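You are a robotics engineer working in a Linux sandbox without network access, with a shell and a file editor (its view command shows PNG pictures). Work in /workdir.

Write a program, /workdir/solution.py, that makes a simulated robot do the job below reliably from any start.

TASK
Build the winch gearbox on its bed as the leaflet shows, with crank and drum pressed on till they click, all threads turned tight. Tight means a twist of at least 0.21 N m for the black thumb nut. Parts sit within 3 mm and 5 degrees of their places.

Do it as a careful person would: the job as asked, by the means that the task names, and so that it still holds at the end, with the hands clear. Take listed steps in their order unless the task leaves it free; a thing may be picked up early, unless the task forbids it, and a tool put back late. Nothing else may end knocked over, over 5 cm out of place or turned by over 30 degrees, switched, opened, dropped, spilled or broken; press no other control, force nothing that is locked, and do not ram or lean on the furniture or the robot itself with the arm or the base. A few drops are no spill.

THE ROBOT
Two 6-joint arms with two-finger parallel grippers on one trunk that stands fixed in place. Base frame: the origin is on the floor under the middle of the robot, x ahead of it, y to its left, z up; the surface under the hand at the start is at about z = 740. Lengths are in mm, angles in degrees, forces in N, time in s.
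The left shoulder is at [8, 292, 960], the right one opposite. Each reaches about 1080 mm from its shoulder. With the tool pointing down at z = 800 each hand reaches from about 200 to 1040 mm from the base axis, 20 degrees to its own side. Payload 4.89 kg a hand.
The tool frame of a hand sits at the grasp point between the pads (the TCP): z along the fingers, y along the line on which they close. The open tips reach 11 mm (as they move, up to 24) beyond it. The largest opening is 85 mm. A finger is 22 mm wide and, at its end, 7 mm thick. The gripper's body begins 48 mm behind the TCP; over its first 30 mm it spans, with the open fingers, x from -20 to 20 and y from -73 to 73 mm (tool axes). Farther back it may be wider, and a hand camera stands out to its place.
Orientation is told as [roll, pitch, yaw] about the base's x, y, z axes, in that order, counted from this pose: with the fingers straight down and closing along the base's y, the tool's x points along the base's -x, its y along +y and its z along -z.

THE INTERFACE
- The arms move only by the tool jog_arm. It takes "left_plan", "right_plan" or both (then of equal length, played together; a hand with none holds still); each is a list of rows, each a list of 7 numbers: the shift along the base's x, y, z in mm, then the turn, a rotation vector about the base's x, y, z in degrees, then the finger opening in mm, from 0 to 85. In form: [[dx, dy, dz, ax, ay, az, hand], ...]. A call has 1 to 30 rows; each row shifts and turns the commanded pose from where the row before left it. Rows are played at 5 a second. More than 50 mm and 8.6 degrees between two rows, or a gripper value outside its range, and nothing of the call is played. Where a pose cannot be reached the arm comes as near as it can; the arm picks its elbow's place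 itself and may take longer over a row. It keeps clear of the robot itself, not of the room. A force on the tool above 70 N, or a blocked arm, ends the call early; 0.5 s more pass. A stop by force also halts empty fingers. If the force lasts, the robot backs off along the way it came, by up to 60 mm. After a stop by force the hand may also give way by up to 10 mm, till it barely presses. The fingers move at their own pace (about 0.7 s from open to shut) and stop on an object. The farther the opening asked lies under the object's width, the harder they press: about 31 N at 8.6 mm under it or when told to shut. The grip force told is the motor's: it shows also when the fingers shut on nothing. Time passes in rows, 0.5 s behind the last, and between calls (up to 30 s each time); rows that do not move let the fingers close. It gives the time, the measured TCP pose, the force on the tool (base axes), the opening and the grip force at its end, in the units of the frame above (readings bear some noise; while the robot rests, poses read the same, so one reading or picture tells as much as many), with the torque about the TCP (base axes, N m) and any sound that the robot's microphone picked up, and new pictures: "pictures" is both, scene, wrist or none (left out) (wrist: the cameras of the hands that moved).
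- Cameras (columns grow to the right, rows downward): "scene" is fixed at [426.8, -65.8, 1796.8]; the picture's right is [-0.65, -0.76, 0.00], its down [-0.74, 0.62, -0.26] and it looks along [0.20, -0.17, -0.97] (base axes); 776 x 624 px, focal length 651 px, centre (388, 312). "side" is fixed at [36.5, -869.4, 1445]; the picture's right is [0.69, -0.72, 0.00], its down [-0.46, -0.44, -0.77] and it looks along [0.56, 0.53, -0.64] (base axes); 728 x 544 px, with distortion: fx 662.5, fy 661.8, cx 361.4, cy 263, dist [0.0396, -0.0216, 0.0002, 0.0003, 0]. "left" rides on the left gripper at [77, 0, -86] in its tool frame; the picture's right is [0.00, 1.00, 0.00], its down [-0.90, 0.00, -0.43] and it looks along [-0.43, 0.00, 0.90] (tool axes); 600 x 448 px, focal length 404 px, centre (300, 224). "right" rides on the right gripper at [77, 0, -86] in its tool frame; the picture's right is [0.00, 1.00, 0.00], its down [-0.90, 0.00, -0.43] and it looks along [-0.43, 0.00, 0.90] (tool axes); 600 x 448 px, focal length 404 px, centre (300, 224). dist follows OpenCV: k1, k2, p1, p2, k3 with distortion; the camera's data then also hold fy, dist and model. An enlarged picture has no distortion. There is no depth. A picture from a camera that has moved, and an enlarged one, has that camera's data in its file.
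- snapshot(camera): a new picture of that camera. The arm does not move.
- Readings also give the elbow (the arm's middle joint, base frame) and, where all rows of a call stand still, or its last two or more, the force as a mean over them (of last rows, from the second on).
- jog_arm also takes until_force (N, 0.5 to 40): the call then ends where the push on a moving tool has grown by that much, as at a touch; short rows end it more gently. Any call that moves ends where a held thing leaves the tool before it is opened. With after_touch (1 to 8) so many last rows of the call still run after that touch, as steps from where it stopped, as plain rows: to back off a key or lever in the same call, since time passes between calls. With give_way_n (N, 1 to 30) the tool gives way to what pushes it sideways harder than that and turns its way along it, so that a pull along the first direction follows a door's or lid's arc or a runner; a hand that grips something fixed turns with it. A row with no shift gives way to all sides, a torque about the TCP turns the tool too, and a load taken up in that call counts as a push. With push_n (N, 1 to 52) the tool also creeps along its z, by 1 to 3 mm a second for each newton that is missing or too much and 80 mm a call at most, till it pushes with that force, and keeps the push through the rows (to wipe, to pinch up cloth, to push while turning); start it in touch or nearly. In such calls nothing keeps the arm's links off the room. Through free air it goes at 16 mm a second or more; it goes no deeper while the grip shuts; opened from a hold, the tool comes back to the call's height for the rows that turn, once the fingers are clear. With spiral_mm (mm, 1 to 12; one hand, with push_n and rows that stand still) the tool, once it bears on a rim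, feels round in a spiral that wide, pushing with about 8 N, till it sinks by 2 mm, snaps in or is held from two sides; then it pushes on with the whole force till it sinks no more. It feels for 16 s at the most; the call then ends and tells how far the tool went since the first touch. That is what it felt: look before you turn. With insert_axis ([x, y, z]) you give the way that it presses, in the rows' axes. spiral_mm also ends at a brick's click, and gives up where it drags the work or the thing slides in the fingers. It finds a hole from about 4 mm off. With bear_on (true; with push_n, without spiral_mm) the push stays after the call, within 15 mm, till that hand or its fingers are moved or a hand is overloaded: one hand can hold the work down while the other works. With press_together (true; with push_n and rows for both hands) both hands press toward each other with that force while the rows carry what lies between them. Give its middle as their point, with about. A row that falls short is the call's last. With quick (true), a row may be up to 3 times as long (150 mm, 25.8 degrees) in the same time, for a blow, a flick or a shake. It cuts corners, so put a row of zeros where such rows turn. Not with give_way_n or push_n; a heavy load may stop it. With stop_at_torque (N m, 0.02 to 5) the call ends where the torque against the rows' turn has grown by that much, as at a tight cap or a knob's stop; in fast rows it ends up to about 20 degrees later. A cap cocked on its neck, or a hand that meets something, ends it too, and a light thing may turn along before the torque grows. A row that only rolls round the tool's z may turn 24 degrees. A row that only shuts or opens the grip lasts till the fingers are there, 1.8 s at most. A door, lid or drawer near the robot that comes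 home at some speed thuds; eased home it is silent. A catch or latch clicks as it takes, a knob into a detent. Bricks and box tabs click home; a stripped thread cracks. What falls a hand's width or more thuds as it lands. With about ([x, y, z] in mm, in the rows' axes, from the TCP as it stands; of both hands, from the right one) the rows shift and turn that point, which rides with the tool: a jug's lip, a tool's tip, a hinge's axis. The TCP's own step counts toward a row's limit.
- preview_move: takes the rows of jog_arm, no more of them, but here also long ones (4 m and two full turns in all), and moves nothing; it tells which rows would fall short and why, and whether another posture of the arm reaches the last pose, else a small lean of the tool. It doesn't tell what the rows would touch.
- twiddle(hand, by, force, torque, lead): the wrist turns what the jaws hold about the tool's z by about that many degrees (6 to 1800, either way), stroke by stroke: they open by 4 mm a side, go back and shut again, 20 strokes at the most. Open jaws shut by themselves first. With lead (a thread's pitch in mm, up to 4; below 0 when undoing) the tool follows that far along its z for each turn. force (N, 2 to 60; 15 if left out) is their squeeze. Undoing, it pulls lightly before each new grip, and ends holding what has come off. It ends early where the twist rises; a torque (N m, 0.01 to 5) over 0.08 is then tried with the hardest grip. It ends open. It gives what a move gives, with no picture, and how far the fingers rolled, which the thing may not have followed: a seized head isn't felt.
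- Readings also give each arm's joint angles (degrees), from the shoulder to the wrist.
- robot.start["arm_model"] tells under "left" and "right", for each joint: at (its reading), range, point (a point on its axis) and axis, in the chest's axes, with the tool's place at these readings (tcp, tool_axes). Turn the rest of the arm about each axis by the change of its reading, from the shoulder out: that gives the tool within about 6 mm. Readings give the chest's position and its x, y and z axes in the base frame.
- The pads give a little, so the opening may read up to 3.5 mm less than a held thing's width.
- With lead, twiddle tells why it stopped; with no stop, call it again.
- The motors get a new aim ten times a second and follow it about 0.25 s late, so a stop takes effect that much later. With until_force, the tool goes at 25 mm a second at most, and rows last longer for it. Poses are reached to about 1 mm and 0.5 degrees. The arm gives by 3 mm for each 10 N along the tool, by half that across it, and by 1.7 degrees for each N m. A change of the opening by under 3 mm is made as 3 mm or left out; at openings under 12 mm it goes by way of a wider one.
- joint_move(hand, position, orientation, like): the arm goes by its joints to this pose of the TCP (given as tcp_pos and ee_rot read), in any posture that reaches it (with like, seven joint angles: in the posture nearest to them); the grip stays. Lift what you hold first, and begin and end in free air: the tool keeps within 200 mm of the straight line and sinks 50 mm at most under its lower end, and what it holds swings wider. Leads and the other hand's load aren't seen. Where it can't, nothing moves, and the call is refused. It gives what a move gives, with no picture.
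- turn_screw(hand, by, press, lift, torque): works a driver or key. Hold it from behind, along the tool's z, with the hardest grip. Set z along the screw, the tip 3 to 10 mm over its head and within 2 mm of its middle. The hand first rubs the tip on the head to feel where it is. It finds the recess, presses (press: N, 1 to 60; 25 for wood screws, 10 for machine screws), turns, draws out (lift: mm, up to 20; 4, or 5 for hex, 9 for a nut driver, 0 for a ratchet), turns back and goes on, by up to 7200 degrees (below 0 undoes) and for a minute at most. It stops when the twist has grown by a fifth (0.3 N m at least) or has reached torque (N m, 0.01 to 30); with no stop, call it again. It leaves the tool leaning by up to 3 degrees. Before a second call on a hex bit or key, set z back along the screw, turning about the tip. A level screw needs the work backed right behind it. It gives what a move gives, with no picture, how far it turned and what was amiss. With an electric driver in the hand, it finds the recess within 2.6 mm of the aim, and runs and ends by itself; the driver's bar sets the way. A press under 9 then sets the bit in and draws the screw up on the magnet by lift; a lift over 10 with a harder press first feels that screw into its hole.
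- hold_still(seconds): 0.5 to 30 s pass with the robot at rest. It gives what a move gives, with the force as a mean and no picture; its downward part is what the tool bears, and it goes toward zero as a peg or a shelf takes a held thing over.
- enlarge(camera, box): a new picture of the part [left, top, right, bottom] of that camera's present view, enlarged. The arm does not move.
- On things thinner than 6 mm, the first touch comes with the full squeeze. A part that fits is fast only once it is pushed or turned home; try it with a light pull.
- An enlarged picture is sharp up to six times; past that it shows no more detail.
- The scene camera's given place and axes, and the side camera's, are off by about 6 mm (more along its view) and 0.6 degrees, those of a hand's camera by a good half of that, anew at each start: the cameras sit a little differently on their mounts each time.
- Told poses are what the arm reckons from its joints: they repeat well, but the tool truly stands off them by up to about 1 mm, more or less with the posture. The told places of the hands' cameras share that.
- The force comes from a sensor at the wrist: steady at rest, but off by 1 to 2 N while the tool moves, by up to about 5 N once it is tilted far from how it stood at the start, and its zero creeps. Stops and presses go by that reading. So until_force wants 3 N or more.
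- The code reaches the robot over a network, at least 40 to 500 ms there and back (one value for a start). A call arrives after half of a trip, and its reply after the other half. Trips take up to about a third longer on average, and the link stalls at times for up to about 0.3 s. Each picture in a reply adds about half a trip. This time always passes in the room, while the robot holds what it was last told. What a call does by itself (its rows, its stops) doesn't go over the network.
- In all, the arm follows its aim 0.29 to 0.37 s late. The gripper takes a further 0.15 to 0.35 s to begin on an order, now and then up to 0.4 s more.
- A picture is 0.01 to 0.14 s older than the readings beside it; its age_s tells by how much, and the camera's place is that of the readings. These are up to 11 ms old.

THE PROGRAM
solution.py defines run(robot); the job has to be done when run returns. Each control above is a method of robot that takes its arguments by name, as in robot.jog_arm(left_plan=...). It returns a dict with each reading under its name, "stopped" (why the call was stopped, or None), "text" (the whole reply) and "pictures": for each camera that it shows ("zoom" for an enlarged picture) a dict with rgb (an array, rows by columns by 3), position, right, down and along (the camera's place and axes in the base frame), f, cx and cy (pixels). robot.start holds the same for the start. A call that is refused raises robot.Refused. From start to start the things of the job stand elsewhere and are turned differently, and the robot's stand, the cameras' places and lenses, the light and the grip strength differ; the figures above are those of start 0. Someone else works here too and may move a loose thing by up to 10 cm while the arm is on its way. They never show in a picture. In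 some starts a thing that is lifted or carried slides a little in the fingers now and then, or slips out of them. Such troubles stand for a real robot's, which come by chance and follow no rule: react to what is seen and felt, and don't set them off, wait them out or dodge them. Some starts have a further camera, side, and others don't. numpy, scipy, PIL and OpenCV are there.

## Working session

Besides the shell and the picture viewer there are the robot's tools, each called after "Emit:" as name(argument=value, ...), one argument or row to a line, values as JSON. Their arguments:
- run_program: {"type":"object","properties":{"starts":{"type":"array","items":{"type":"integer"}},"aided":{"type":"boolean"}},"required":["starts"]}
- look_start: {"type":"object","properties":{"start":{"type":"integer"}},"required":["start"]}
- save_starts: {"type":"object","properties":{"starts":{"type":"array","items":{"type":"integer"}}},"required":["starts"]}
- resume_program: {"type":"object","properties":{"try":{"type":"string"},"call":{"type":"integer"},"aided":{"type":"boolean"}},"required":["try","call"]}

Start 0 reads:
time_s: 0.0
left_tcp_pos: [555.9, 73.5, 1034.8]
left_ee_rot: [0.0, 0.0, 0.0]
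left_ft_force: [0.0, 0.0, 0.0]
left_moment: [0.0, 0.0, 0.0]
left_width: 85.2
left_finger_force: 0.1
left_joint angles: [22.2, 14.9, 0.0, 89.0, 103.9, 90.0, 22.2]
left_elbow: [158.1, 372.0, 1371.0]
right_tcp_pos: [527.8, -534.7, 1100.2]
right_ee_rot: [0.0, 0.0, 0.0]
right_ft_force: [0.0, 0.0, 0.0]
right_moment: [0.0, 0.0, 0.0]
right_width: 85.2
right_finger_force: 0.0
right_joint angles: [-30.0, -3.7, 0.0, 99.8, 96.2, 90.0, -30.0]
right_elbow: [40.0, -400.0, 1383.9]
chest position: [0.1, 0.0, 959.9]
chest axes: [[1.0, 0.0004, 0.0], [-0.0004, 1.0, 0.0], [0.0, 0.0, 1.0]]
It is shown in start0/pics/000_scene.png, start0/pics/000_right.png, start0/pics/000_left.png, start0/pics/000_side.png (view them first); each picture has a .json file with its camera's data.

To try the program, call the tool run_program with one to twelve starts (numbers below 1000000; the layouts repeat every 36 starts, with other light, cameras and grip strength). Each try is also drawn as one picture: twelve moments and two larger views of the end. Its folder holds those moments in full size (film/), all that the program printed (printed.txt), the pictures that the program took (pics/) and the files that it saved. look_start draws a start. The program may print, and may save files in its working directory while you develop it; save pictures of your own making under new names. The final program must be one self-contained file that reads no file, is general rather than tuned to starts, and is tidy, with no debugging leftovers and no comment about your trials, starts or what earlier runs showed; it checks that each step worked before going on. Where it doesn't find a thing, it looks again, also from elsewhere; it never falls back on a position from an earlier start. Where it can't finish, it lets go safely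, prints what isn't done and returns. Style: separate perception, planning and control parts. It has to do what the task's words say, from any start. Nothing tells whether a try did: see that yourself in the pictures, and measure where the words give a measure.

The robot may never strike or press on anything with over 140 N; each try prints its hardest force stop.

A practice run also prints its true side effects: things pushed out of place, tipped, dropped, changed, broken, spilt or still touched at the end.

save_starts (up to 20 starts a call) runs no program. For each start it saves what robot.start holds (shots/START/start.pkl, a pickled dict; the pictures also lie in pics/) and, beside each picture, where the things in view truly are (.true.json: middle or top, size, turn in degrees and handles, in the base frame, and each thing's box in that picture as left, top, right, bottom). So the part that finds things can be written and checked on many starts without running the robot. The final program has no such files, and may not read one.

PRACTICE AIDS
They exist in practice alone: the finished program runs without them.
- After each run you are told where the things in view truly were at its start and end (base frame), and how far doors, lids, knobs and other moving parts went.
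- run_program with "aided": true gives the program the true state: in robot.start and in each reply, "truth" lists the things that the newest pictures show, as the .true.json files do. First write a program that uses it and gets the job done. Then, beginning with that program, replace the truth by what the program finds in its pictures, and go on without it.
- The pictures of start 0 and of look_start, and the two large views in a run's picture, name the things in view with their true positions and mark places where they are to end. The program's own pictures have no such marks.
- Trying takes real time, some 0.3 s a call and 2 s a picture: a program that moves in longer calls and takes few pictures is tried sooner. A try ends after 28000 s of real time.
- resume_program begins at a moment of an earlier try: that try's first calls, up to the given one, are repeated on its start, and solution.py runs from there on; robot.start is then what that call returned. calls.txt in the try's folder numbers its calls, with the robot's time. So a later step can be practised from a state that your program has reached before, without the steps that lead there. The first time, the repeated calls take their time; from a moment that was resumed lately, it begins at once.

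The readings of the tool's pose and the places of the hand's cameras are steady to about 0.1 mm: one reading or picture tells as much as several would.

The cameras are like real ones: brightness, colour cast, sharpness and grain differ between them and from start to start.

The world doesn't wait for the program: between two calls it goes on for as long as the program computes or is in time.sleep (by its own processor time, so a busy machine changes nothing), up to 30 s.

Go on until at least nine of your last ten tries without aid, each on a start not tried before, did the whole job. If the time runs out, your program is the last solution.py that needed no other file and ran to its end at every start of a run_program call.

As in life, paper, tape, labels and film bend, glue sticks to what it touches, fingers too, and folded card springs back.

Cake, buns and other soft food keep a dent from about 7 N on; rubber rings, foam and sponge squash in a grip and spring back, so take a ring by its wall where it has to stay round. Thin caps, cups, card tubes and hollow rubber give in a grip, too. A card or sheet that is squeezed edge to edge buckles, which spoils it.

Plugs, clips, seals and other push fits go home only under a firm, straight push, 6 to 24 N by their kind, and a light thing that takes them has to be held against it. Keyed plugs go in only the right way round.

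```bash
cd /workdir && ls -laR . | head -100 && nproc && free -g && python3 -c "import cv2, numpy, scipy, PIL; print(cv2.__version__, numpy.__version__, scipy.__version__, PIL.__version__)"
```

```text
.:
total 16
drwxr-xr-x  4 agent agent 4096 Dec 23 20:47 .
drwxr-xr-x 22 root  root  4096 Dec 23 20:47 ..
drwxr-xr-x  2 agent agent 4096 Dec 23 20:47 pics
drwxr-xr-x  3 agent agent 4096 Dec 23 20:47 start0

./pics:
total 8
drwxr-xr-x 2 agent agent 4096 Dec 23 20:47 .
drwxr-xr-x 4 agent agent 4096 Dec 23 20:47 ..

./start0:
total 12
drwxr-xr-x 3 agent agent 4096 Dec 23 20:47 .
drwxr-xr-x 4 agent agent 4096 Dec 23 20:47 ..
drwxr-xr-x 2 agent agent 4096 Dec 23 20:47 pics

./start0/pics:
total 1960
drwxr-xr-x 2 agent agent   4096 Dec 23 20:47 .
drwxr-xr-x 3 agent agent   4096 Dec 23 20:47 ..
-rw-r--r-- 1 agent agent    190 Jan  1  1970 000_left.json
-rw-r--r-- 1 agent agent 361367 Jan  1  1970 000_left.png
-rw-r--r-- 1 agent agent    191 Jan  1  1970 000_right.json
-rw-r--r-- 1 agent agent 384253 Jan  1  1970 000_right.png
-rw-r--r-- 1 agent agent    196 Jan  1  1970 000_scene.json
-rw-r--r-- 1 agent agent 697396 Jan  1  1970 000_scene.png
-rw-r--r-- 1 agent agent    273 Jan  1  1970 000_side.json
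-rw-r--r-- 1 agent agent 532379 Jan  1  1970 000_side.png
2
               total        used        free      shared  buff/cache   available
Mem:               3           0           3           0           0           3
Swap:              0           0           0
4.12.0 2.3.5 1.16.1 12.3.0
```

View /workdir/start0/pics/000_scene.png

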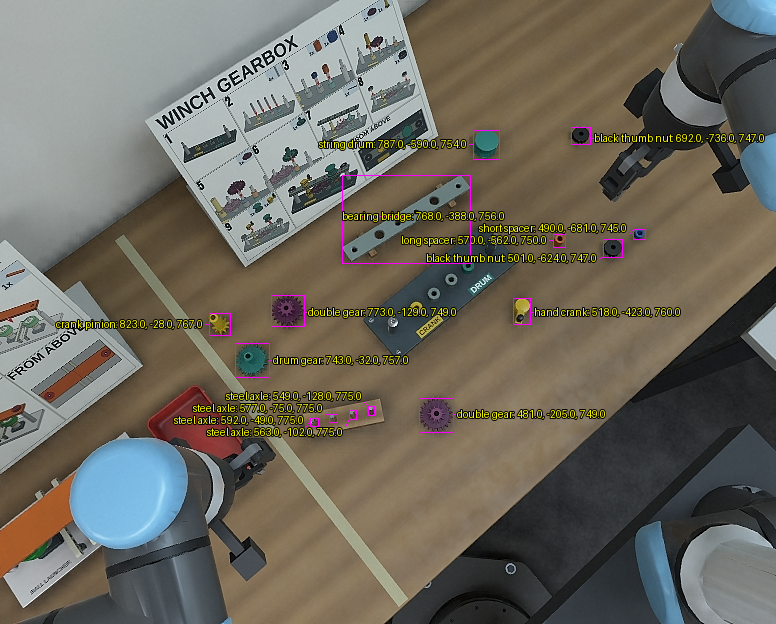

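View /workdir/start0/pics/000_right.png

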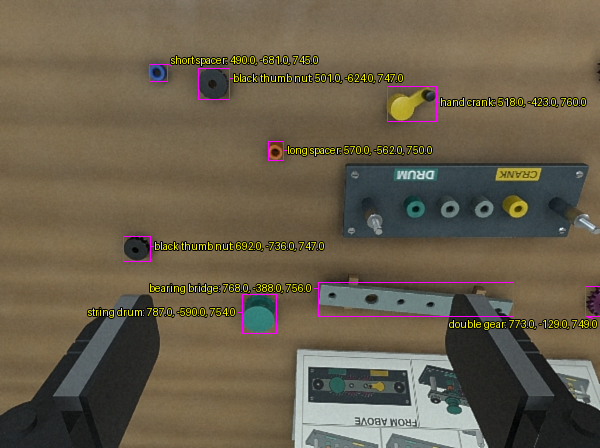

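View /workdir/start0/pics/000_left.png

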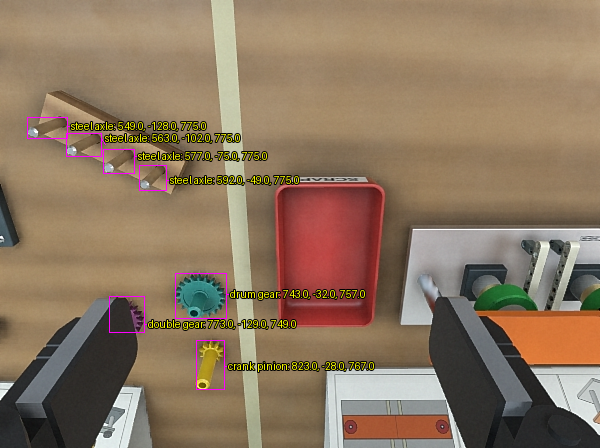

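View /workdir/start0/pics/000_side.png

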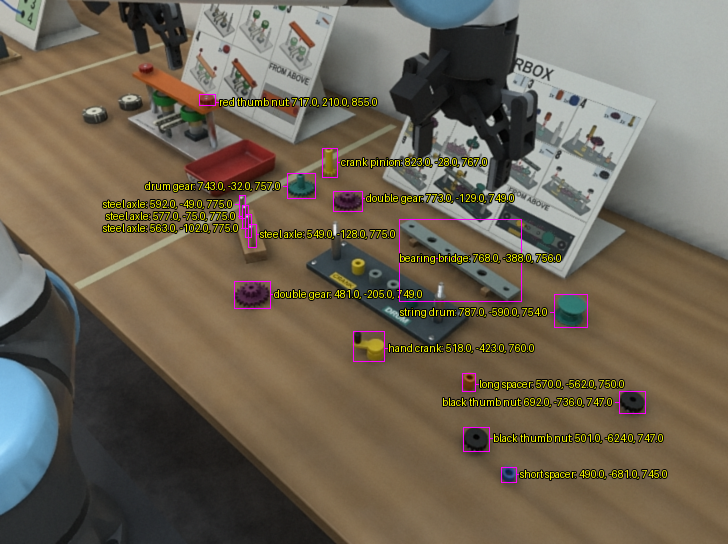

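Emit:
save_starts(
  starts=[0,1,2,3,4,5,6,7,8,9,10,11,12,13,14,15,16,17,18,19],
)

```text
shots/0: start.pkl, pics/000_scene.true.json, pics/000_right.true.json, pics/000_left.true.json, pics/000_side.true.json
shots/1: start.pkl, pics/000_scene.true.json, pics/000_right.true.json, pics/000_left.true.json, pics/000_side.true.json
shots/2: start.pkl, pics/000_scene.true.json, pics/000_right.true.json, pics/000_left.true.json, pics/000_side.true.json
shots/3: start.pkl, pics/000_scene.true.json, pics/000_right.true.json, pics/000_left.true.json, pics/000_side.true.json
shots/4: start.pkl, pics/000_scene.true.json, pics/000_right.true.json, pics/000_left.true.json, pics/000_side.true.json
shots/5: start.pkl, pics/000_scene.true.json, pics/000_right.true.json, pics/000_left.true.json, pics/000_side.true.json
shots/6: start.pkl, pics/000_scene.true.json, pics/000_right.true.json, pics/000_left.true.json, pics/000_side.true.json
shots/7: start.pkl, pics/000_scene.true.json, pics/000_right.true.json, pics/000_left.true.json, pics/000_side.true.json
shots/8: start.pkl, pics/000_scene.true.json, pics/000_right.true.json, pics/000_left.true.json, pics/000_side.true.json
shots/9: start.pkl, pics/000_scene.true.json, pics/000_right.true.json, pics/000_left.true.json, pics/000_side.true.json
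shots/10: start.pkl, pics/000_scene.true.json, pics/000_right.true.json, pics/000_left.true.json, pics/000_side.true.json
shots/11: start.pkl, pics/000_scene.true.json, pics/000_right.true.json, pics/000_left.true.json, pics/000_side.true.json
shots/12: start.pkl, pics/000_scene.true.json, pics/000_right.true.json, pics/000_left.true.json, pics/000_side.true.json
shots/13: start.pkl, pics/000_scene.true.json, pics/000_right.true.json, pics/000_left.true.json, pics/000_side.true.json
shots/14: start.pkl, pics/000_scene.true.json, pics/000_right.true.json, pics/000_left.true.json, pics/000_side.true.json
shots/15: start.pkl, pics/000_scene.true.json, pics/000_right.true.json, pics/000_left.true.json, pics/000_side.true.json
shots/16: start.pkl, pics/000_scene.true.json, pics/000_right.true.json, pics/000_left.true.json, pics/000_side.true.json
shots/17: start.pkl, pics/000_scene.true.json, pics/000_right.true.json, pics/000_left.true.json, pics/000_side.true.json
shots/18: start.pkl, pics/000_scene.true.json, pics/000_right.true.json, pics/000_left.true.json, pics/000_side.true.json
shots/19: start.pkl, pics/000_scene.true.json, pics/000_right.true.json, pics/000_left.true.json, pics/000_side.true.json
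```

```bash
cd /workdir && cat start0/pics/*.json; ls -R shots | head -40; cat shots/0/pics/*scene*.true.json
```

```text
{"position": [479.4, 74.0, 1121.6], "right": [-0.002, 1.0, -0.0002], "down": [0.903, 0.0019, 0.4296], "along": [0.4296, 0.0007, -0.903], "f": 404.4, "cx": 300.0, "cy": 224.0, "age_s": 0.116}{"position": [451.7, -535.0, 1186.3], "right": [-0.0012, 1.0, 0.0], "down": [0.9026, 0.0012, 0.4304], "along": [0.4304, 0.0006, -0.9026], "f": 404.4, "cx": 300.0, "cy": 224.0, "age_s": 0.141}{"position": [426.8, -65.8, 1796.8], "right": [-0.6461, -0.7633, 0.0], "down": [-0.737, 0.6238, -0.2603], "along": [0.1986, -0.1681, -0.9655], "f": 651.3, "cx": 388.0, "cy": 312.0, "age_s": 0.124}{"position": [36.5, -869.4, 1445.0], "right": [0.6909, -0.723, 0.0], "down": [-0.4604, -0.4399, -0.7711], "along": [0.5574, 0.5327, -0.6368], "f": 662.5, "cx": 361.4, "cy": 263.0, "fy": 661.8, "dist": [0.0396, -0.0216, 0.0002, 0.0003, 0], "model": "radial", "age_s": 0.137}shots:
0
1
10
11
12
13
14
15
16
17
18
19
2
3
4
5
6
7
8
9

shots/0:
pics
start.pkl

shots/0/pics:
000_left.json
000_left.png
000_left.true.json
000_right.json
000_right.png
000_right.true.json
000_scene.json
000_scene.png
000_scene.true.json
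000_side.json
000_side.png
000_side.true.json

{"time_s": 0.0, "things": [{"name": "steel axle", "centre": [592.0, -49.0, 775.0], "size": [8.0, 8.0, 60.0], "yaw": -119.0, "tilt": 0, "foot_top_z": [745.0, 805.0], "box": [310, 418, 318, 426]}, {"name": "steel axle", "centre": [577.0, -75.0, 775.0], "size": [8.0, 8.0, 60.0], "yaw": -119.0, "tilt": 0, "foot_top_z": [745.0, 805.0], "box": [329, 414, 337, 422]}, {"name": "steel axle", "centre": [563.0, -102.0, 775.0], "size": [8.0, 8.0, 60.0], "yaw": -119.0, "tilt": 0, "foot_top_z": [745.0, 805.0], "box": [349, 410, 356, 419]}, {"name": "steel axle", "centre": [549.0, -128.0, 775.0], "size": [8.0, 8.0, 60.0], "yaw": -119.0, "tilt": 0, "foot_top_z": [745.0, 805.0], "box": [368, 406, 374, 415]}, {"name": "short spacer", "centre": [490.0, -681.0, 745.0], "size": [16.0, 16.0, 10.0], "yaw": 144.0, "tilt": 0, "foot_top_z": [740.0, 750.0], "box": [633, 229, 645, 239]}, {"name": "long spacer", "centre": [570.0, -562.0, 750.0], "size": [16.0, 16.0, 20.0], "yaw": -104.0, "tilt": 0, "foot_top_z": [740.0, 760.0], "box": [553, 234, 565, 247]}, {"name": "crank pinion", "centre": [823.0, -28.0, 767.0], "size": [30.0, 28.0, 55.0], "yaw": -109.0, "tilt": 0, "foot_top_z": [740.0, 795.0], "box": [209, 313, 230, 335]}, {"name": "double gear", "centre": [481.0, -205.0, 749.0], "size": [54.0, 54.0, 19.0], "yaw": 157.0, "tilt": 0, "foot_top_z": [740.0, 759.0], "box": [419, 398, 453, 432]}, {"name": "double gear", "centre": [773.0, -129.0, 749.0], "size": [54.0, 54.0, 19.0], "yaw": -67.0, "tilt": 0, "foot_top_z": [740.0, 759.0], "box": [271, 295, 304, 326]}, {"name": "drum gear", "centre": [743.0, -32.0, 757.0], "size": [54.0, 54.0, 35.0], "yaw": -10.0, "tilt": 0, "foot_top_z": [740.0, 775.0], "box": [235, 343, 269, 377]}, {"name": "bearing bridge",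 "centre": [768.0, -388.0, 756.0], "size": [248.0, 30.0, 8.0], "yaw": -96.0, "tilt": 0, "foot_top_z": [752.0, 760.0], "box": [342, 175, 470, 263]}, {"name": "black thumb nut", "centre": [501.0, -624.0, 747.0], "size": [30.0, 30.0, 14.0], "yaw": -153.0, "tilt": 0, "foot_top_z": [740.0, 754.0], "box": [603, 239, 622, 257]}, {"name": "black thumb nut", "centre": [692.0, -736.0, 747.0], "size": [30.0, 30.0, 14.0], "yaw": -21.0, "tilt": 0, "foot_top_z": [740.0, 754.0], "box": [571, 127, 590, 144]}, {"name": "hand crank", "centre": [518.0, -423.0, 760.0], "size": [44.0, 24.0, 40.0], "yaw": 123.0, "tilt": 0, "foot_top_z": [740.0, 780.0], "box": [513, 298, 530, 324]}, {"name": "string drum", "centre": [787.0, -590.0, 754.0], "size": [42.0, 42.0, 28.0], "yaw": 1.0, "tilt": 0, "foot_top_z": [740.0, 768.0], "box": [473, 130, 499, 159]}, {"name": "red thumb nut", "centre": [717.0, 210.0, 855.0], "size": [30.0, 30.0, 14.0], "yaw": -90.0, "tilt": 0, "foot_top_z": [848.0, 862.0]}]}
```

Emit:
save_starts(
  starts=[20,21,22,23,24,25,26,27,28,29,30,31,32,33,34,35],
)

```text
shots/20: start.pkl, pics/000_scene.true.json, pics/000_right.true.json, pics/000_left.true.json, pics/000_side.true.json
shots/21: start.pkl, pics/000_scene.true.json, pics/000_right.true.json, pics/000_left.true.json, pics/000_side.true.json
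shots/22: start.pkl, pics/000_scene.true.json, pics/000_right.true.json, pics/000_left.true.json, pics/000_side.true.json
shots/23: start.pkl, pics/000_scene.true.json, pics/000_right.true.json, pics/000_left.true.json, pics/000_side.true.json
shots/24: start.pkl, pics/000_scene.true.json, pics/000_right.true.json, pics/000_left.true.json, pics/000_side.true.json
shots/25: start.pkl, pics/000_scene.true.json, pics/000_right.true.json, pics/000_left.true.json, pics/000_side.true.json
shots/26: start.pkl, pics/000_scene.true.json, pics/000_right.true.json, pics/000_left.true.json, pics/000_side.true.json
shots/27: start.pkl, pics/000_scene.true.json, pics/000_right.true.json, pics/000_left.true.json, pics/000_side.true.json
shots/28: start.pkl, pics/000_scene.true.json, pics/000_right.true.json, pics/000_left.true.json, pics/000_side.true.json
shots/29: start.pkl, pics/000_scene.true.json, pics/000_right.true.json, pics/000_left.true.json, pics/000_side.true.json
shots/30: start.pkl, pics/000_scene.true.json, pics/000_right.true.json, pics/000_left.true.json, pics/000_side.true.json
shots/31: start.pkl, pics/000_scene.true.json, pics/000_right.true.json, pics/000_left.true.json, pics/000_side.true.json
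shots/32: start.pkl, pics/000_scene.true.json, pics/000_right.true.json, pics/000_left.true.json, pics/000_side.true.json
shots/33: start.pkl, pics/000_scene.true.json, pics/000_right.true.json, pics/000_left.true.json, pics/000_side.true.json
shots/34: start.pkl, pics/000_scene.true.json, pics/000_right.true.json, pics/000_left.true.json, pics/000_side.true.json
shots/35: start.pkl, pics/000_scene.true.json, pics/000_right.true.json, pics/000_left.true.json, pics/000_side.true.json
```

```bash
cd /workdir && python3 -c "
import pickle
d=pickle.load(open('shots/0/start.pkl','rb'))
for k,v in d.items():
    if k=='pictures':
        for c,p in v.items(): print(c,{a:(b.shape if hasattr(b,'shape') and a=='rgb' else b) for a,b in p.items()})
    else: print(k,':',v)
"
```

```text
stopped : None
text : time_s: 0.0
left_tcp_pos: [555.9, 73.5, 1034.8]
left_ee_rot: [0.0, 0.0, 0.0]
left_ft_force: [0.0, 0.0, 0.0]
left_moment: [0.0, 0.0, 0.0]
left_width: 85.2
left_finger_force: 0.1
left_joint angles: [22.2, 14.9, 0.0, 89.0, 103.9, 90.0, 22.2]
left_elbow: [158.1, 372.0, 1371.0]
right_tcp_pos: [527.8, -534.7, 1100.2]
right_ee_rot: [0.0, 0.0, 0.0]
right_ft_force: [0.0, 0.0, 0.0]
right_moment: [0.0, 0.0, 0.0]
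right_width: 85.2
right_finger_force: 0.0
right_joint angles: [-30.0, -3.7, 0.0, 99.8, 96.2, 90.0, -30.0]
right_elbow: [40.0, -400.0, 1383.9]
chest position: [0.1, 0.0, 959.9]
chest axes: [[1.0, 0.0004, 0.0], [-0.0004, 1.0, 0.0], [0.0, 0.0, 1.0]]
time_s : 0.0
left_tcp_pos : [555.9, 73.5, 1034.8]
left_ee_rot : [0.0, 0.0, 0.0]
left_ft_force : [0.0, 0.0, 0.0]
left_moment : [0.0, 0.0, 0.0]
left_width : 85.2
left_finger_force : 0.1
left_joint angles : [22.2, 14.9, 0.0, 89.0, 103.9, 90.0, 22.2]
left_elbow : [158.1, 372.0, 1371.0]
right_tcp_pos : [527.8, -534.7, 1100.2]
right_ee_rot : [0.0, 0.0, 0.0]
right_ft_force : [0.0, 0.0, 0.0]
right_moment : [0.0, 0.0, 0.0]
right_width : 85.2
right_finger_force : 0.0
right_joint angles : [-30.0, -3.7, 0.0, 99.8, 96.2, 90.0, -30.0]
right_elbow : [40.0, -400.0, 1383.9]
chest position : [0.1, 0.0, 959.9]
chest axes : [[1.0, 0.0004, 0.0], [-0.0004, 1.0, 0.0], [0.0, 0.0, 1.0]]
scene {'position': array([ 426.8,  -65.8, 1796.8]), 'right': array([-0.6461, -0.7633,  0.    ]), 'down': array([-0.737 ,  0.6238, -0.2603]), 'along': array([ 0.1986, -0.1681, -0.9655]), 'f': 651.3, 'cx': 388.0, 'cy': 312.0, 'age_s': 0.124, 'rgb': (624, 776, 3)}
right {'position': array([ 451.7, -535. , 1186.3]), 'right': array([-0.0012,  1.    ,  0.    ]), 'down': array([0.9026, 0.0012, 0.4304]), 'along': array([ 4.304e-01,  6.000e-04, -9.026e-01]), 'f': 404.4, 'cx': 300.0, 'cy': 224.0, 'age_s': 0.141, 'rgb': (448, 600, 3)}
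left {'position': array([ 479.4,   74. , 1121.6]), 'right': array([-2.e-03,  1.e+00, -2.e-04]), 'down': array([0.903 , 0.0019, 0.4296]), 'along': array([ 4.296e-01,  7.000e-04, -9.030e-01]), 'f': 404.4, 'cx': 300.0, 'cy': 224.0, 'age_s': 0.116, 'rgb': (448, 600, 3)}
side {'position': array([  36.5, -869.4, 1445. ]), 'right': array([ 0.6909, -0.723 ,  0.    ]), 'down': array([-0.4604, -0.4399, -0.7711]), 'along': array([ 0.5574,  0.5327, -0.6368]), 'f': 662.5, 'cx': 361.4, 'cy': 263.0, 'fy': 661.8, 'dist': array([ 0.0396, -0.0216,  0.0002,  0.0003,  0.    ]), 'model': 'radial', 'age_s': 0.137, 'rgb': (544, 728, 3)}
arm_model : {'left': {'at': [22.18, 14.89, 0.0, 88.96, 103.87, 90.0, 22.21], 'range': [[-170.0, 170.0], [-95.0, 112.0], [0.0, 0.0], [2.0, 164.0], [-66.0, 273.0], [-170.0, 170.0], [-175.0, 175.0]], 'point': [[60.0, 420.0, 0.0], [7.9, 292.2, 0.0], [7.9, 292.2, 0.0], [158.5, 372.3, 410.7], [510.9, 228.6, 316.9], [463.0, 111.0, 316.9], [555.6, 73.2, 216.9]], 'axis': [[0.0, 0.0, -1.0], [0.3776, 0.926, 0.0], [0.0, 0.0, 0.0], [0.3776, 0.926, 0.0], [-0.3776, -0.926, 0.0], [0.926, -0.3776, 0.0002], [-0.0002, 0.0002, 1.0]], 'slides': [False, False, False, False, False, False, False], 'tcp': [555.6, 73.2, 74.8], 'tool_axes': [[-1.0, -0.0004, -0.0002], [-0.0004, 1.0, -0.0002], [0.0002, -0.0002, -1.0]]}, 'right': {'at': [-29.98, -3.7, 0.0, 99.83, 96.16, 89.97, -29.98], 'range': [[-170.0, 170.0], [-95.0, 112.0], [0.0, 0.0], [2.0, 164.0], [-66.0, 273.0], [-170.0, 170.0], [-175.0, 175.0]], 'point': [[60.0, -420.0, 0.0], [129.0, -300.5, 0.0], [129.0, -300.5, 0.0], [39.7, -400.2, 424.1], [377.3, -595.0, 382.2], [440.8, -485.0, 382.2], [527.5, -534.9, 282.3]], 'axis': [[0.0, 0.0, 1.0], [0.4997, 0.8662, 0.0], [0.0, 0.0, 0.0], [0.4997, 0.8662, 0.0], [-0.4997, -0.8662, 0.0], [-0.8662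, 0.4997, -0.0004], [0.0007, 0.0003, -1.0]], 'slides': [False, False, False, False, False, False, False], 'tcp': [527.6, -534.9, 140.2], 'tool_axes': [[-1.0, 0.0001, -0.0007], [0.0001, 1.0, 0.0003], [0.0007, 0.0003, -1.0]]}}
```

```bash
cd /workdir && mkdir -p dev && python3 -c "
import pickle, numpy as np, cv2
ims=[]
for s in range(36):
    d=pickle.load(open(f'shots/{s}/start.pkl','rb'))
    im=d['pictures']['scene']['rgb']
    print(s, im.shape, d['pictures']['scene']['position'], d['pictures']['scene']['f'], d['left_tcp_pos'], d['right_tcp_pos'], d['chest position'], d['pictures']['right']['rgb'].shape, d['pictures']['right']['f'], list(d['pictures']))
    im=cv2.resize(im,(582,468),interpolation=cv2.INTER_AREA).copy()
    cv2.putText(im,str(s),(5,25),0,1,(255,255,0),2)
    ims.append(im)
for k in range(4):
    g=np.vstack([np.hstack(ims[k*9+r*3:k*9+r*3+3]) for r in range(3)])
    cv2.imwrite(f'dev/scenes{k}.png',g[...,::-1])
"
```

```text
0 (624, 776, 3) [ 426.8  -65.8 1796.8] 651.3 [555.9, 73.5, 1034.8] [527.8, -534.7, 1100.2] [0.1, 0.0, 959.9] (448, 600, 3) 404.4 ['scene', 'right', 'left', 'side']
1 (624, 776, 3) [ 151.9 -140.6 2039.7] 857.2 [557.8, 53.1, 1062.4] [536.4, -357.8, 1084.1] [0.2, -0.0, 960.2] (448, 600, 3) 404.4 ['scene', 'right', 'left', 'side']
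2 (624, 776, 3) [ 517.4 -114.2 1772.1] 624.6 [547.7, 118.3, 1087.6] [615.2, -368.9, 1094.9] [-0.0, -0.0, 960.0] (448, 600, 3) 404.4 ['scene', 'right', 'left', 'side']
3 (624, 776, 3) [ 238.7  -34.4 1830.9] 555.2 [533.8, 172.0, 1081.7] [634.1, -344.8, 1017.4] [-0.0, -0.1, 959.9] (448, 600, 3) 404.4 ['scene', 'right', 'left', 'side']
4 (624, 776, 3) [ 408.5 -362.6 1775.4] 777.3 [560.0, 19.2, 1077.8] [485.0, -392.0, 1019.4] [-0.1, 0.1, 960.2] (448, 600, 3) 404.4 ['scene', 'right', 'left', 'side']
5 (624, 776, 3) [ 689.8 -307.4 1868.8] 744.9 [549.7, 111.1, 1080.4] [655.5, -303.2, 1036.9] [0.0, 0.0, 960.0] (448, 600, 3) 404.4 ['scene', 'right', 'left', 'side']
6 (624, 776, 3) [ 241.6  -98.9 1772.2] 682.7 [471.8, 45.9, 1104.3] [652.8, -444.1, 1048.3] [0.1, 0.1, 960.1] (448, 600, 3) 404.4 ['scene', 'right', 'left', 'side']
7 (624, 776, 3) [ 559.9 -323.5 1796.7] 809.4 [551.7, 98.5, 1033.5] [644.4, -345.8, 1040.5] [-0.1, 0.1, 959.9] (448, 600, 3) 404.4 ['scene', 'right', 'left', 'side']
8 (624, 776, 3) [ 577.1 -229.7 1846.3] 733.7 [550.3, 107.0, 1107.4] [564.5, -391.2, 1025.8] [-0.1, -0.1, 960.0] (448, 600, 3) 404.4 ['scene', 'right', 'left', 'side']
9 (624, 776, 3) [ 597.6 -307.9 1808.8] 771.2 [612.0, 150.1, 1083.5] [575.6, -462.7, 1110.1] [0.0, 0.2, 959.9] (448, 600, 3) 404.4 ['scene', 'right', 'left', 'side']
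10 (624, 776, 3) [ 657.7   26.4 1749.1] 705.3 [604.9, 114.6, 1045.1] [531.6, -398.0, 1027.8] [0.0, -0.1, 960.1] (448, 600, 3) 404.4 ['scene', 'right', 'left', 'side']
11 (624, 776, 3) [ 561.7 -344.4 1809.3] 857.2 [550.5, 106.2, 1079.8] [453.4, -387.3, 1061.6] [0.1, -0.1, 959.9] (448, 600, 3) 404.4 ['scene', 'right', 'left', 'side']
12 (624, 776, 3) [ 558.5 -273.7 1869.1] 718.0 [600.8, 175.4, 1053.9] [526.2, -391.7, 1118.2] [0.1, 0.2, 960.0] (448, 600, 3) 404.4 ['scene', 'right', 'left', 'side']
13 (624, 776, 3) [ 193.5  -12.7 1781.5] 521.2 [551.5, 98.1, 1024.9] [490.5, -407.9, 1060.0] [0.1, -0.0, 959.9] (448, 600, 3) 404.4 ['scene', 'right', 'left', 'side']
14 (624, 776, 3) [ 829.7 -121.9 1879.3] 652.0 [548.6, 115.4, 1078.5] [517.0, -353.9, 1040.3] [0.0, 0.0, 960.0] (448, 600, 3) 404.4 ['scene', 'right', 'left', 'side']
15 (624, 776, 3) [ 379.5  -18.7 1884.7] 623.4 [538.3, 156.1, 1114.8] [620.3, -379.1, 1122.6] [0.0, 0.0, 960.1] (448, 600, 3) 404.4 ['scene', 'right', 'left', 'side']
16 (624, 776, 3) [ 403.8 -152.  1758.4] 756.3 [646.9, 133.7, 1035.7] [594.5, -425.3, 1113.0] [-0.0, -0.0, 960.2] (448, 600, 3) 404.4 ['scene', 'right', 'left', 'side']
17 (624, 776, 3) [ 671.  -242.7 2209.1] 790.9 [559.2, 236.3, 1067.1] [639.7, -314.8, 1098.6] [0.0, 0.1, 960.1] (448, 600, 3) 404.4 ['scene', 'right', 'left', 'side']
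18 (624, 776, 3) [ 548.3 -168.6 1826.7] 599.2 [597.7, 104.0, 1045.3] [645.5, -371.4, 1049.6] [0.0, -0.1, 960.1] (448, 600, 3) 404.4 ['scene', 'right', 'left', 'side']
19 (624, 776, 3) [ 565.4 -215.6 1828.8] 689.3 [550.9, 98.6, 1101.0] [486.6, -378.3, 1085.3] [0.0, -0.0, 960.0] (448, 600, 3) 404.4 ['scene', 'right', 'left', 'side']
20 (624, 776, 3) [ 346.2 -376.1 2206. ] 857.2 [590.0, 88.5, 1076.9] [450.3, -392.0, 1066.5] [0.1, 0.0, 960.1] (448, 600, 3) 404.4 ['scene', 'right', 'left', 'side']
21 (624, 776, 3) [ 510.1   25.3 1802. ] 567.9 [520.0, 208.7, 1087.4] [589.6, -273.5, 1041.4] [-0.0, 0.1, 960.0] (448, 600, 3) 404.4 ['scene', 'right', 'left', 'side']
22 (624, 776, 3) [ 381.8    6.9 1819.8] 784.9 [547.0, 120.4, 1068.6] [610.9, -364.1, 1047.5] [-0.0, -0.1, 959.9] (448, 600, 3) 404.4 ['scene', 'right', 'left', 'side']
23 (624, 776, 3) [ 494.1  -58.1 1840.7] 665.4 [536.9, 161.6, 1114.9] [528.4, -305.0, 1035.5] [0.0, -0.3, 960.1] (448, 600, 3) 404.4 ['scene', 'right', 'left', 'side']
24 (624, 776, 3) [ 301.  -180.3 1806. ] 657.4 [582.6, 116.7, 1093.1] [615.7, -371.5, 1101.7] [0.0, 0.0, 959.8] (448, 600, 3) 404.4 ['scene', 'right', 'left', 'side']
25 (624, 776, 3) [ 280.6 -295.  2127.7] 857.2 [556.2, 69.8, 1022.5] [545.6, -420.3, 1026.4] [0.0, -0.1, 960.0] (448, 600, 3) 404.4 ['scene', 'right', 'left', 'side']
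26 (624, 776, 3) [ 490.2   28.3 1806.4] 606.3 [546.1, 127.6, 1065.2] [499.7, -252.9, 1070.9] [-0.0, -0.1, 960.0] (448, 600, 3) 404.4 ['scene', 'right', 'left', 'side']
27 (624, 776, 3) [ 458.2 -225.6 1802.4] 708.9 [555.2, 76.6, 1076.0] [532.2, -309.3, 1106.0] [-0.1, -0.1, 960.1] (448, 600, 3) 404.4 ['scene', 'right', 'left', 'side']
28 (624, 776, 3) [ 456.8 -241.  1784. ] 722.9 [557.5, 64.1, 1106.1] [546.9, -470.6, 1076.4] [0.1, 0.0, 959.9] (448, 600, 3) 404.4 ['scene', 'right', 'left', 'side']
29 (624, 776, 3) [ 337.6 -215.2 1810.3] 739.4 [639.2, 113.3, 1038.7] [578.5, -450.6, 1089.3] [0.1, 0.2, 959.9] (448, 600, 3) 404.4 ['scene', 'right', 'left', 'side']
30 (624, 776, 3) [ 572.1 -456.6 1764.2] 755.2 [546.2, 128.6, 1113.2] [559.4, -313.1, 1116.7] [0.1, -0.2, 960.1] (448, 600, 3) 404.4 ['scene', 'right', 'left', 'side']
31 (624, 776, 3) [ 613.3 -233.8 1793.1] 697.2 [546.2, 125.6, 1102.0] [542.0, -258.2, 1112.2] [0.0, -0.1, 959.8] (448, 600, 3) 404.4 ['scene', 'right', 'left', 'side']
32 (624, 776, 3) [ 422.6 -134.9 1803. ] 857.2 [550.6, 102.3, 1039.1] [579.5, -437.5, 1019.6] [0.1, -0.1, 960.0] (448, 600, 3) 404.4 ['scene', 'right', 'left', 'side']
33 (624, 776, 3) [ 506.9 -353.8 1824.3] 701.8 [560.0, -11.0, 1084.2] [438.1, -447.5, 1035.2] [-0.0, -0.1, 959.9] (448, 600, 3) 404.4 ['scene', 'right', 'left', 'side']
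34 (624, 776, 3) [ 505.1 -359.6 1800.2] 732.7 [557.5, 58.6, 1045.5] [608.1, -522.9, 1121.4] [0.2, -0.0, 960.1] (448, 600, 3) 404.4 ['scene', 'right', 'left', 'side']
35 (624, 776, 3) [ 446.2 -387.8 1794.6] 569.4 [560.6, 9.7, 1045.7] [554.3, -561.9, 1112.9] [0.1, -0.1, 960.1] (448, 600, 3) 404.4 ['scene', 'right', 'left', 'side']
```

View /workdir/dev/scenes0.png

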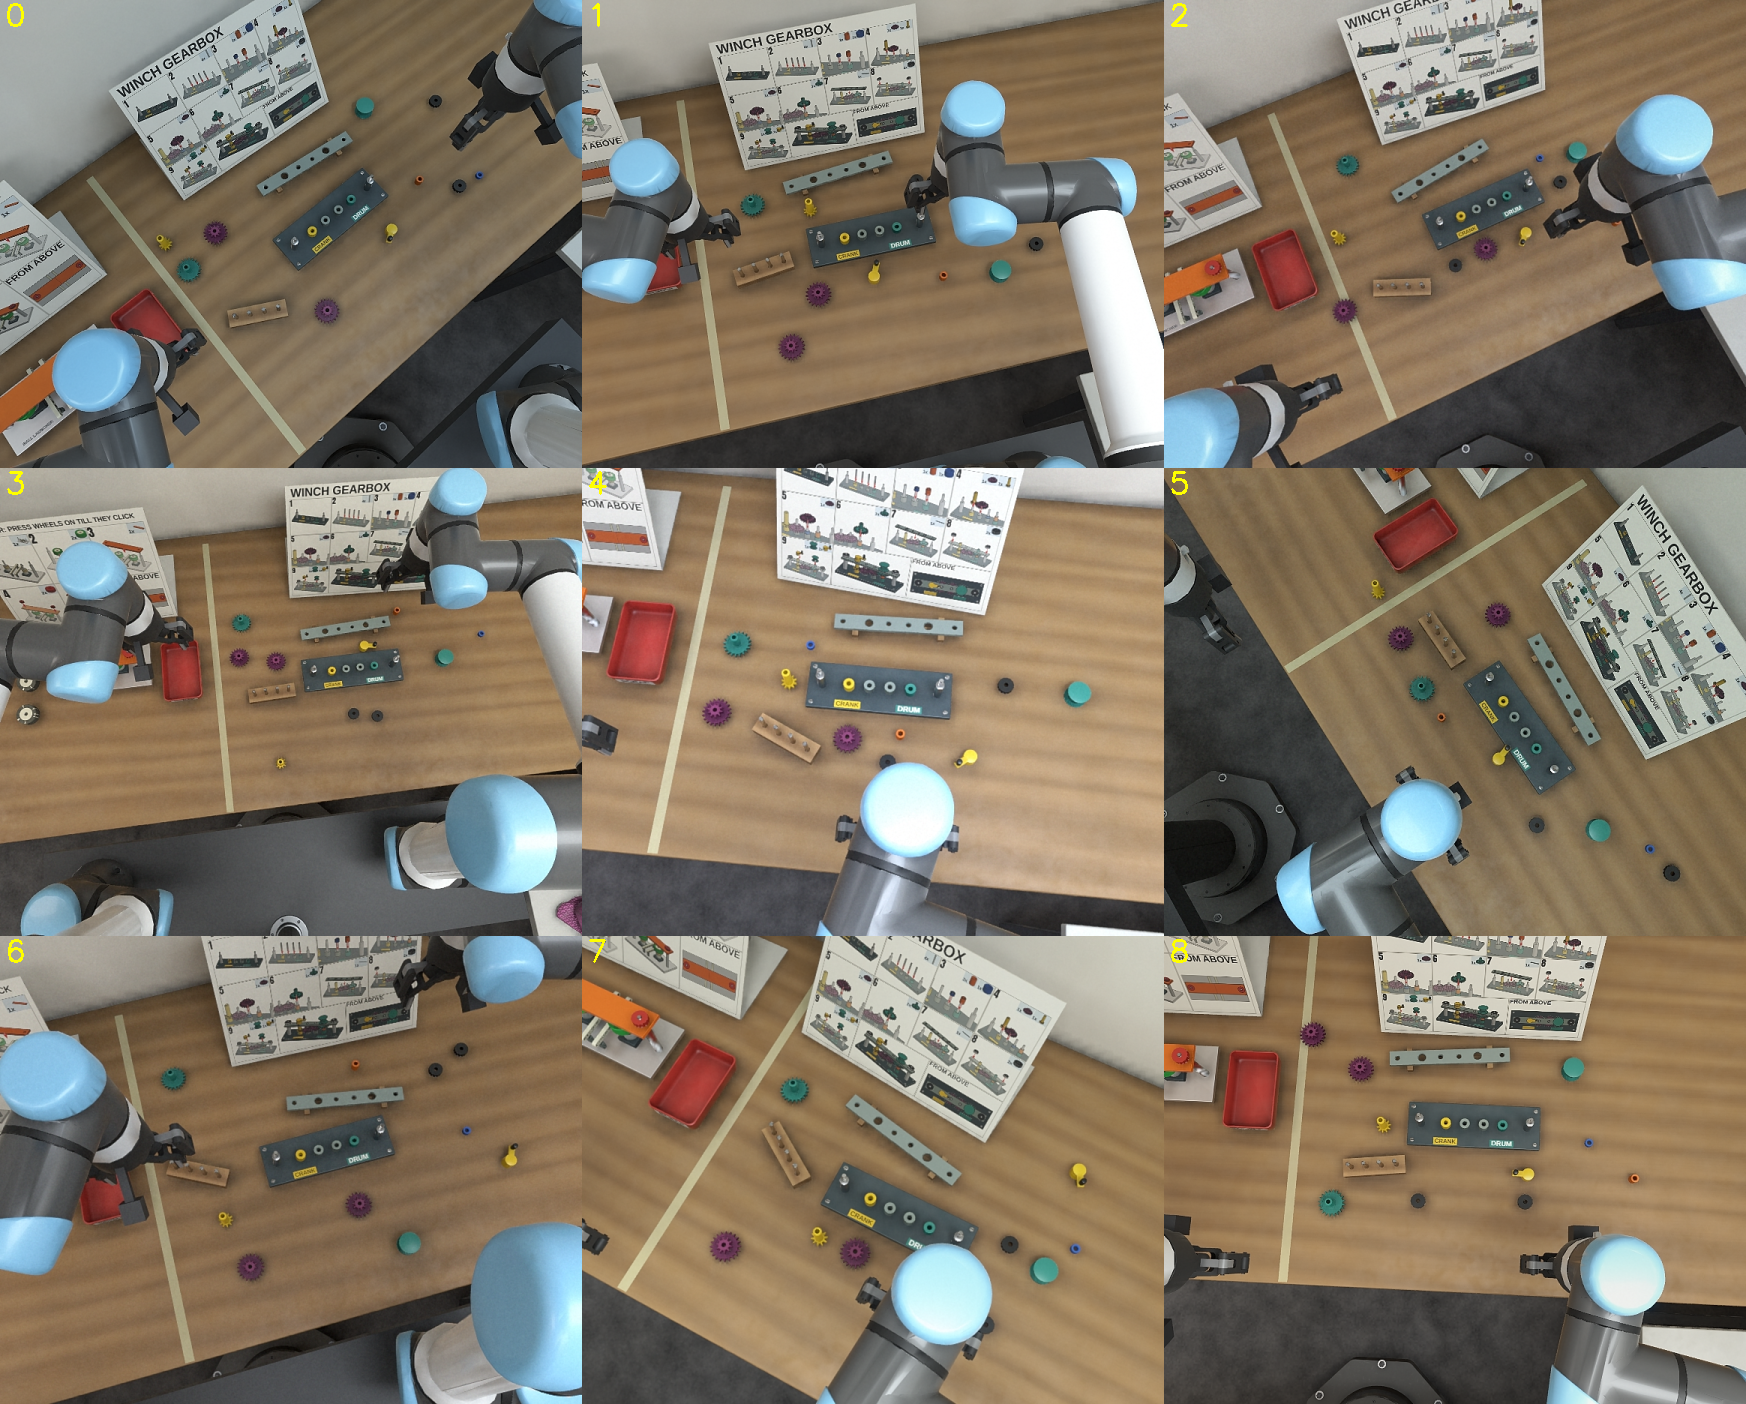

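```bash
cd /workdir && python3 -c "
import json, numpy as np, collections, glob
R=collections.defaultdict(list)
for s in range(36):
    t=json.load(open(f'shots/{s}/pics/000_scene.true.json'))['things']
    for x in t:
        R[x['name']].append(x['centre']+[x['yaw'],x['tilt']]+x['size'])
for k,v in R.items():
    v=np.array(v); print(k,len(v),v.min(0),v.max(0))
"
cat > solution.py <<'EOF'
import numpy as np, cv2
def save(name, p):
    cv2.imwrite(name+'.png', p['rgb'][..., ::-1])
def run(robot):
    s = robot.start
    # look at the leaflet with the right wrist camera
    r = robot.joint_move(hand='right', position=[760,-400,1000], orientation=[0,-20,0])
    print(r['text'])
    r = robot.snapshot(camera='right')
    print(r['text'], {k:v for k,v in r['pictures']['right'].items() if k!='rgb'})
    for (l,t) in [(0,0),(150,0),(300,0),(0,112),(150,112),(300,112),(0,224),(150,224),(300,224)]:
        r = robot.enlarge(camera='right', box=[l,t,l+300,t+224])
    print(r['text'], {k:(v if k!='rgb' else v.shape) for k,v in r['pictures']['zoom'].items()})
EOF
```

```text
steel axle 144 [ 477. -231.  775. -125.    0.    8.    8.   60.] [870.  77. 775. -58.   0.   8.   8.  60.]
short spacer 36 [ 426. -681.  745. -178.    0.   16.   16.   10.] [1040. -132.  745.  144.    0.   16.   16.   10.]
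long spacer 36 [ 375. -715.  750. -158.    0.   16.   16.   20.] [1080. -149.  750.  173.    0.   16.   16.   20.]
crank pinion 36 [ 301. -369.  767. -175.    0.   30.   28.   55.] [997. 150. 767. 170.   0.  30.  28.  55.]
double gear 72 [ 280. -328.  749. -179.    0.   54.   54.   19.] [1042.  160.  749.  177.    0.   54.   54.   19.]
drum gear 36 [ 370. -238.  757. -176.    0.   54.   54.   35.] [1069.  120.  757.  138.    0.   54.   54.   35.]
bearing bridge 36 [ 630. -388.  756. -110.    0.  248.   30.    8.] [1000. -192.  756.  -77.    0.  248.   30.    8.]
black thumb nut 72 [ 398. -736.  747. -174.    0.   30.   30.   14.] [ 971. -123.  747.  177.    0.   30.   30.   14.]
hand crank 36 [ 369. -624.  760. -175.    0.   44.   24.   40.] [1046. -182.  760.  166.    0.   44.   24.   40.]
string drum 36 [ 303. -717.  754. -176.    0.   42.   42.   28.] [1117. -175.  754.  179.    0.   42.   42.   28.]
red thumb nut 12 [617. 210. 855. -90.   0.  30.  30.  14.] [917. 310. 855. -90.   0.  30.  30.  14.]
axle block 20 [ 578. -190.  751. -125.    0.  124.   36.   22.] [854.  34. 751. -58.   0. 124.  36.  22.]
gearbox leaflet 1 [ 861. -317.  873.  -92.    0.  420.  193.  265.] [ 861. -317.  873.  -92.    0.  420.  193.  265.]
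```

Emit:
run_program(
  starts=[0],
  aided=true,
)

```text
start 0: the program ran to its end; ended at 4 s after 11 calls; force stops 0; side effects: none; picture: runs/003_start0/film.png
truly, at the start (base frame, mm): steel axle middle [592.0, -49.0, 775.0], turned -119.0 degrees; steel axle middle [577.0, -75.0, 775.0], turned -119.0 degrees; steel axle middle [563.0, -102.0, 775.0], turned -119.0 degrees; steel axle middle [549.0, -128.0, 775.0], turned -119.0 degrees; short spacer middle [490.0, -681.0, 745.0], turned 144.0 degrees; long spacer middle [570.0, -562.0, 750.0], turned -104.0 degrees; crank pinion middle [823.0, -28.0, 767.0], turned -109.0 degrees; double gear middle [481.0, -205.0, 749.0], turned 157.0 degrees; double gear middle [773.0, -129.0, 749.0], turned -67.0 degrees; drum gear middle [743.0, -32.0, 757.0], turned -10.0 degrees; bearing bridge middle [768.0, -388.0, 756.0], turned -96.0 degrees; black thumb nut middle [501.0, -624.0, 747.0], turned -153.0 degrees; black thumb nut middle [692.0, -736.0, 747.0], turned -21.0 degrees; hand crank middle [518.0, -423.0, 760.0], turned 123.0 degrees; string drum middle [787.0, -590.0, 754.0], turned 1.0 degrees; red thumb nut middle [717.0, 210.0, 855.0], turned -90.0 degrees
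truly, at the end (base frame, mm): steel axle middle [592.0, -49.0, 775.0], turned -119.0 degrees; steel axle middle [577.0, -75.0, 775.0], turned -119.0 degrees; steel axle middle [563.0, -102.0, 775.0], turned -119.0 degrees; steel axle middle [549.0, -128.0, 775.0], turned -119.0 degrees; short spacer middle [490.0, -681.0, 745.0], turned 144.0 degrees; long spacer middle [570.0, -562.0, 750.0], turned -104.0 degrees; crank pinion middle [823.0, -28.0, 767.0], turned -109.0 degrees; double gear middle [481.0, -205.0, 749.0], turned 157.0 degrees; double gear middle [773.0, -129.0, 749.0], turned -67.0 degrees; drum gear middle [743.0, -32.0, 757.0], turned -10.0 degrees; bearing bridge middle [768.0, -388.0, 756.0], turned -96.0 degrees; black thumb nut middle [501.0, -624.0, 747.0], turned -153.0 degrees; black thumb nut middle [692.0, -736.0, 747.0], turned -21.0 degrees; hand crank middle [518.0, -423.0, 760.0], turned 123.0 degrees; string drum middle [787.0, -590.0, 754.0], turned 1.0 degrees; bridge rest middle [768.0, -388.0, 746.0], turned -96.0 degrees
time_s: 1.7
left_tcp_pos: [556.2, 73.8, 1034.7]
left_ee_rot: [0.0, 0.0, 0.1]
left_ft_force: [0.5, 0.3, 0.0]
left_moment: [-0.06, 0.06, 0.02]
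left_width: 85.2
left_finger_force: 0.0
left_joint angles: [22.1, 14.9, 0.0, 89.0, 103.9, 90.0, 22.2]
left_elbow: [158.1, 372.0, 1371.0]
right_tcp_pos: [760.1, -399.7, 1000.0]
right_ee_rot: [-0.2, -19.8, 0.2]
right_ft_force: [0.3, 0.8, 1.3]
right_moment: [-0.14, 0.1, -0.02]
right_width: 85.2
right_finger_force: 0.1
right_joint angles: [-10.6, 21.0, 0.0, 93.4, 134.0, 86.6, -10.1]
right_elbow: [210.9, -440.8, 1357.0]
chest position: [0.2, 0.0, 959.9]
chest axes: [[1.0, 0.0003, 0.0], [-0.0003, 1.0, 0.0], [0.0, 0.0, 1.0]]
taken {'position': array([ 659.2, -400.1, 1054.8]), 'right': array([-0.0026,  1.    , -0.0032]), 'down': array([0.7024, 0.0041, 0.7118]), 'along': array([ 7.118e-01, -4.000e-04, -7.024e-01]), 'f': 404.4, 'cx': 300.0, 'cy': 224.0, 'age_s': 0.127}
2.00 times; it has an f, cx and cy of its own {'position': array([ 659. , -400.2, 1054.6]), 'right': array([-0.0023,  1.    , -0.0026]), 'down': array([0.7019, 0.0036, 0.7122]), 'along': array([ 7.122e-01, -2.000e-04, -7.019e-01]), 'f': 808.9, 'cx': 0.0, 'cy': 0.0, 'age_s': 0.123, 'rgb': (448, 600, 3)}
```

```bash
cd /workdir && ls -R runs/003_start0; cat runs/003_start0/calls.txt; cat runs/003_start0/pics/*right.true.json | head -c 3000
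```

```text
runs/003_start0:
calls.txt
film
film.png
pics
printed.txt
solution.py

runs/003_start0/film:
00_0s.png
01_0s.png
02_0s.png
03_0s.png
04_0s.png
05_0s.png
06_4s.png
07_4s.png
08_4s.png
09_4s.png
10_4s.png
11_4s.png

runs/003_start0/pics:
000_left.json
000_left.png
000_right.json
000_right.png
000_scene.json
000_scene.png
000_side.json
000_side.png
002_right.json
002_right.png
003_zoom.json
003_zoom.png
004_zoom.json
004_zoom.png
005_zoom.json
005_zoom.png
006_zoom.json
006_zoom.png
007_zoom.json
007_zoom.png
008_zoom.json
008_zoom.png
009_zoom.json
009_zoom.png
010_zoom.json
010_zoom.png
011_zoom.json
011_zoom.png
1 1.7 s joint_move
2 1.9 s snapshot
3 2.1 s enlarge
4 2.3 s enlarge
5 2.6 s enlarge
6 2.8 s enlarge
7 3.1 s enlarge
8 3.3 s enlarge
9 3.5 s enlarge
10 3.8 s enlarge
11 4.0 s enlargecat: 'runs/003_start0/pics/*right.true.json': No such file or directory
```

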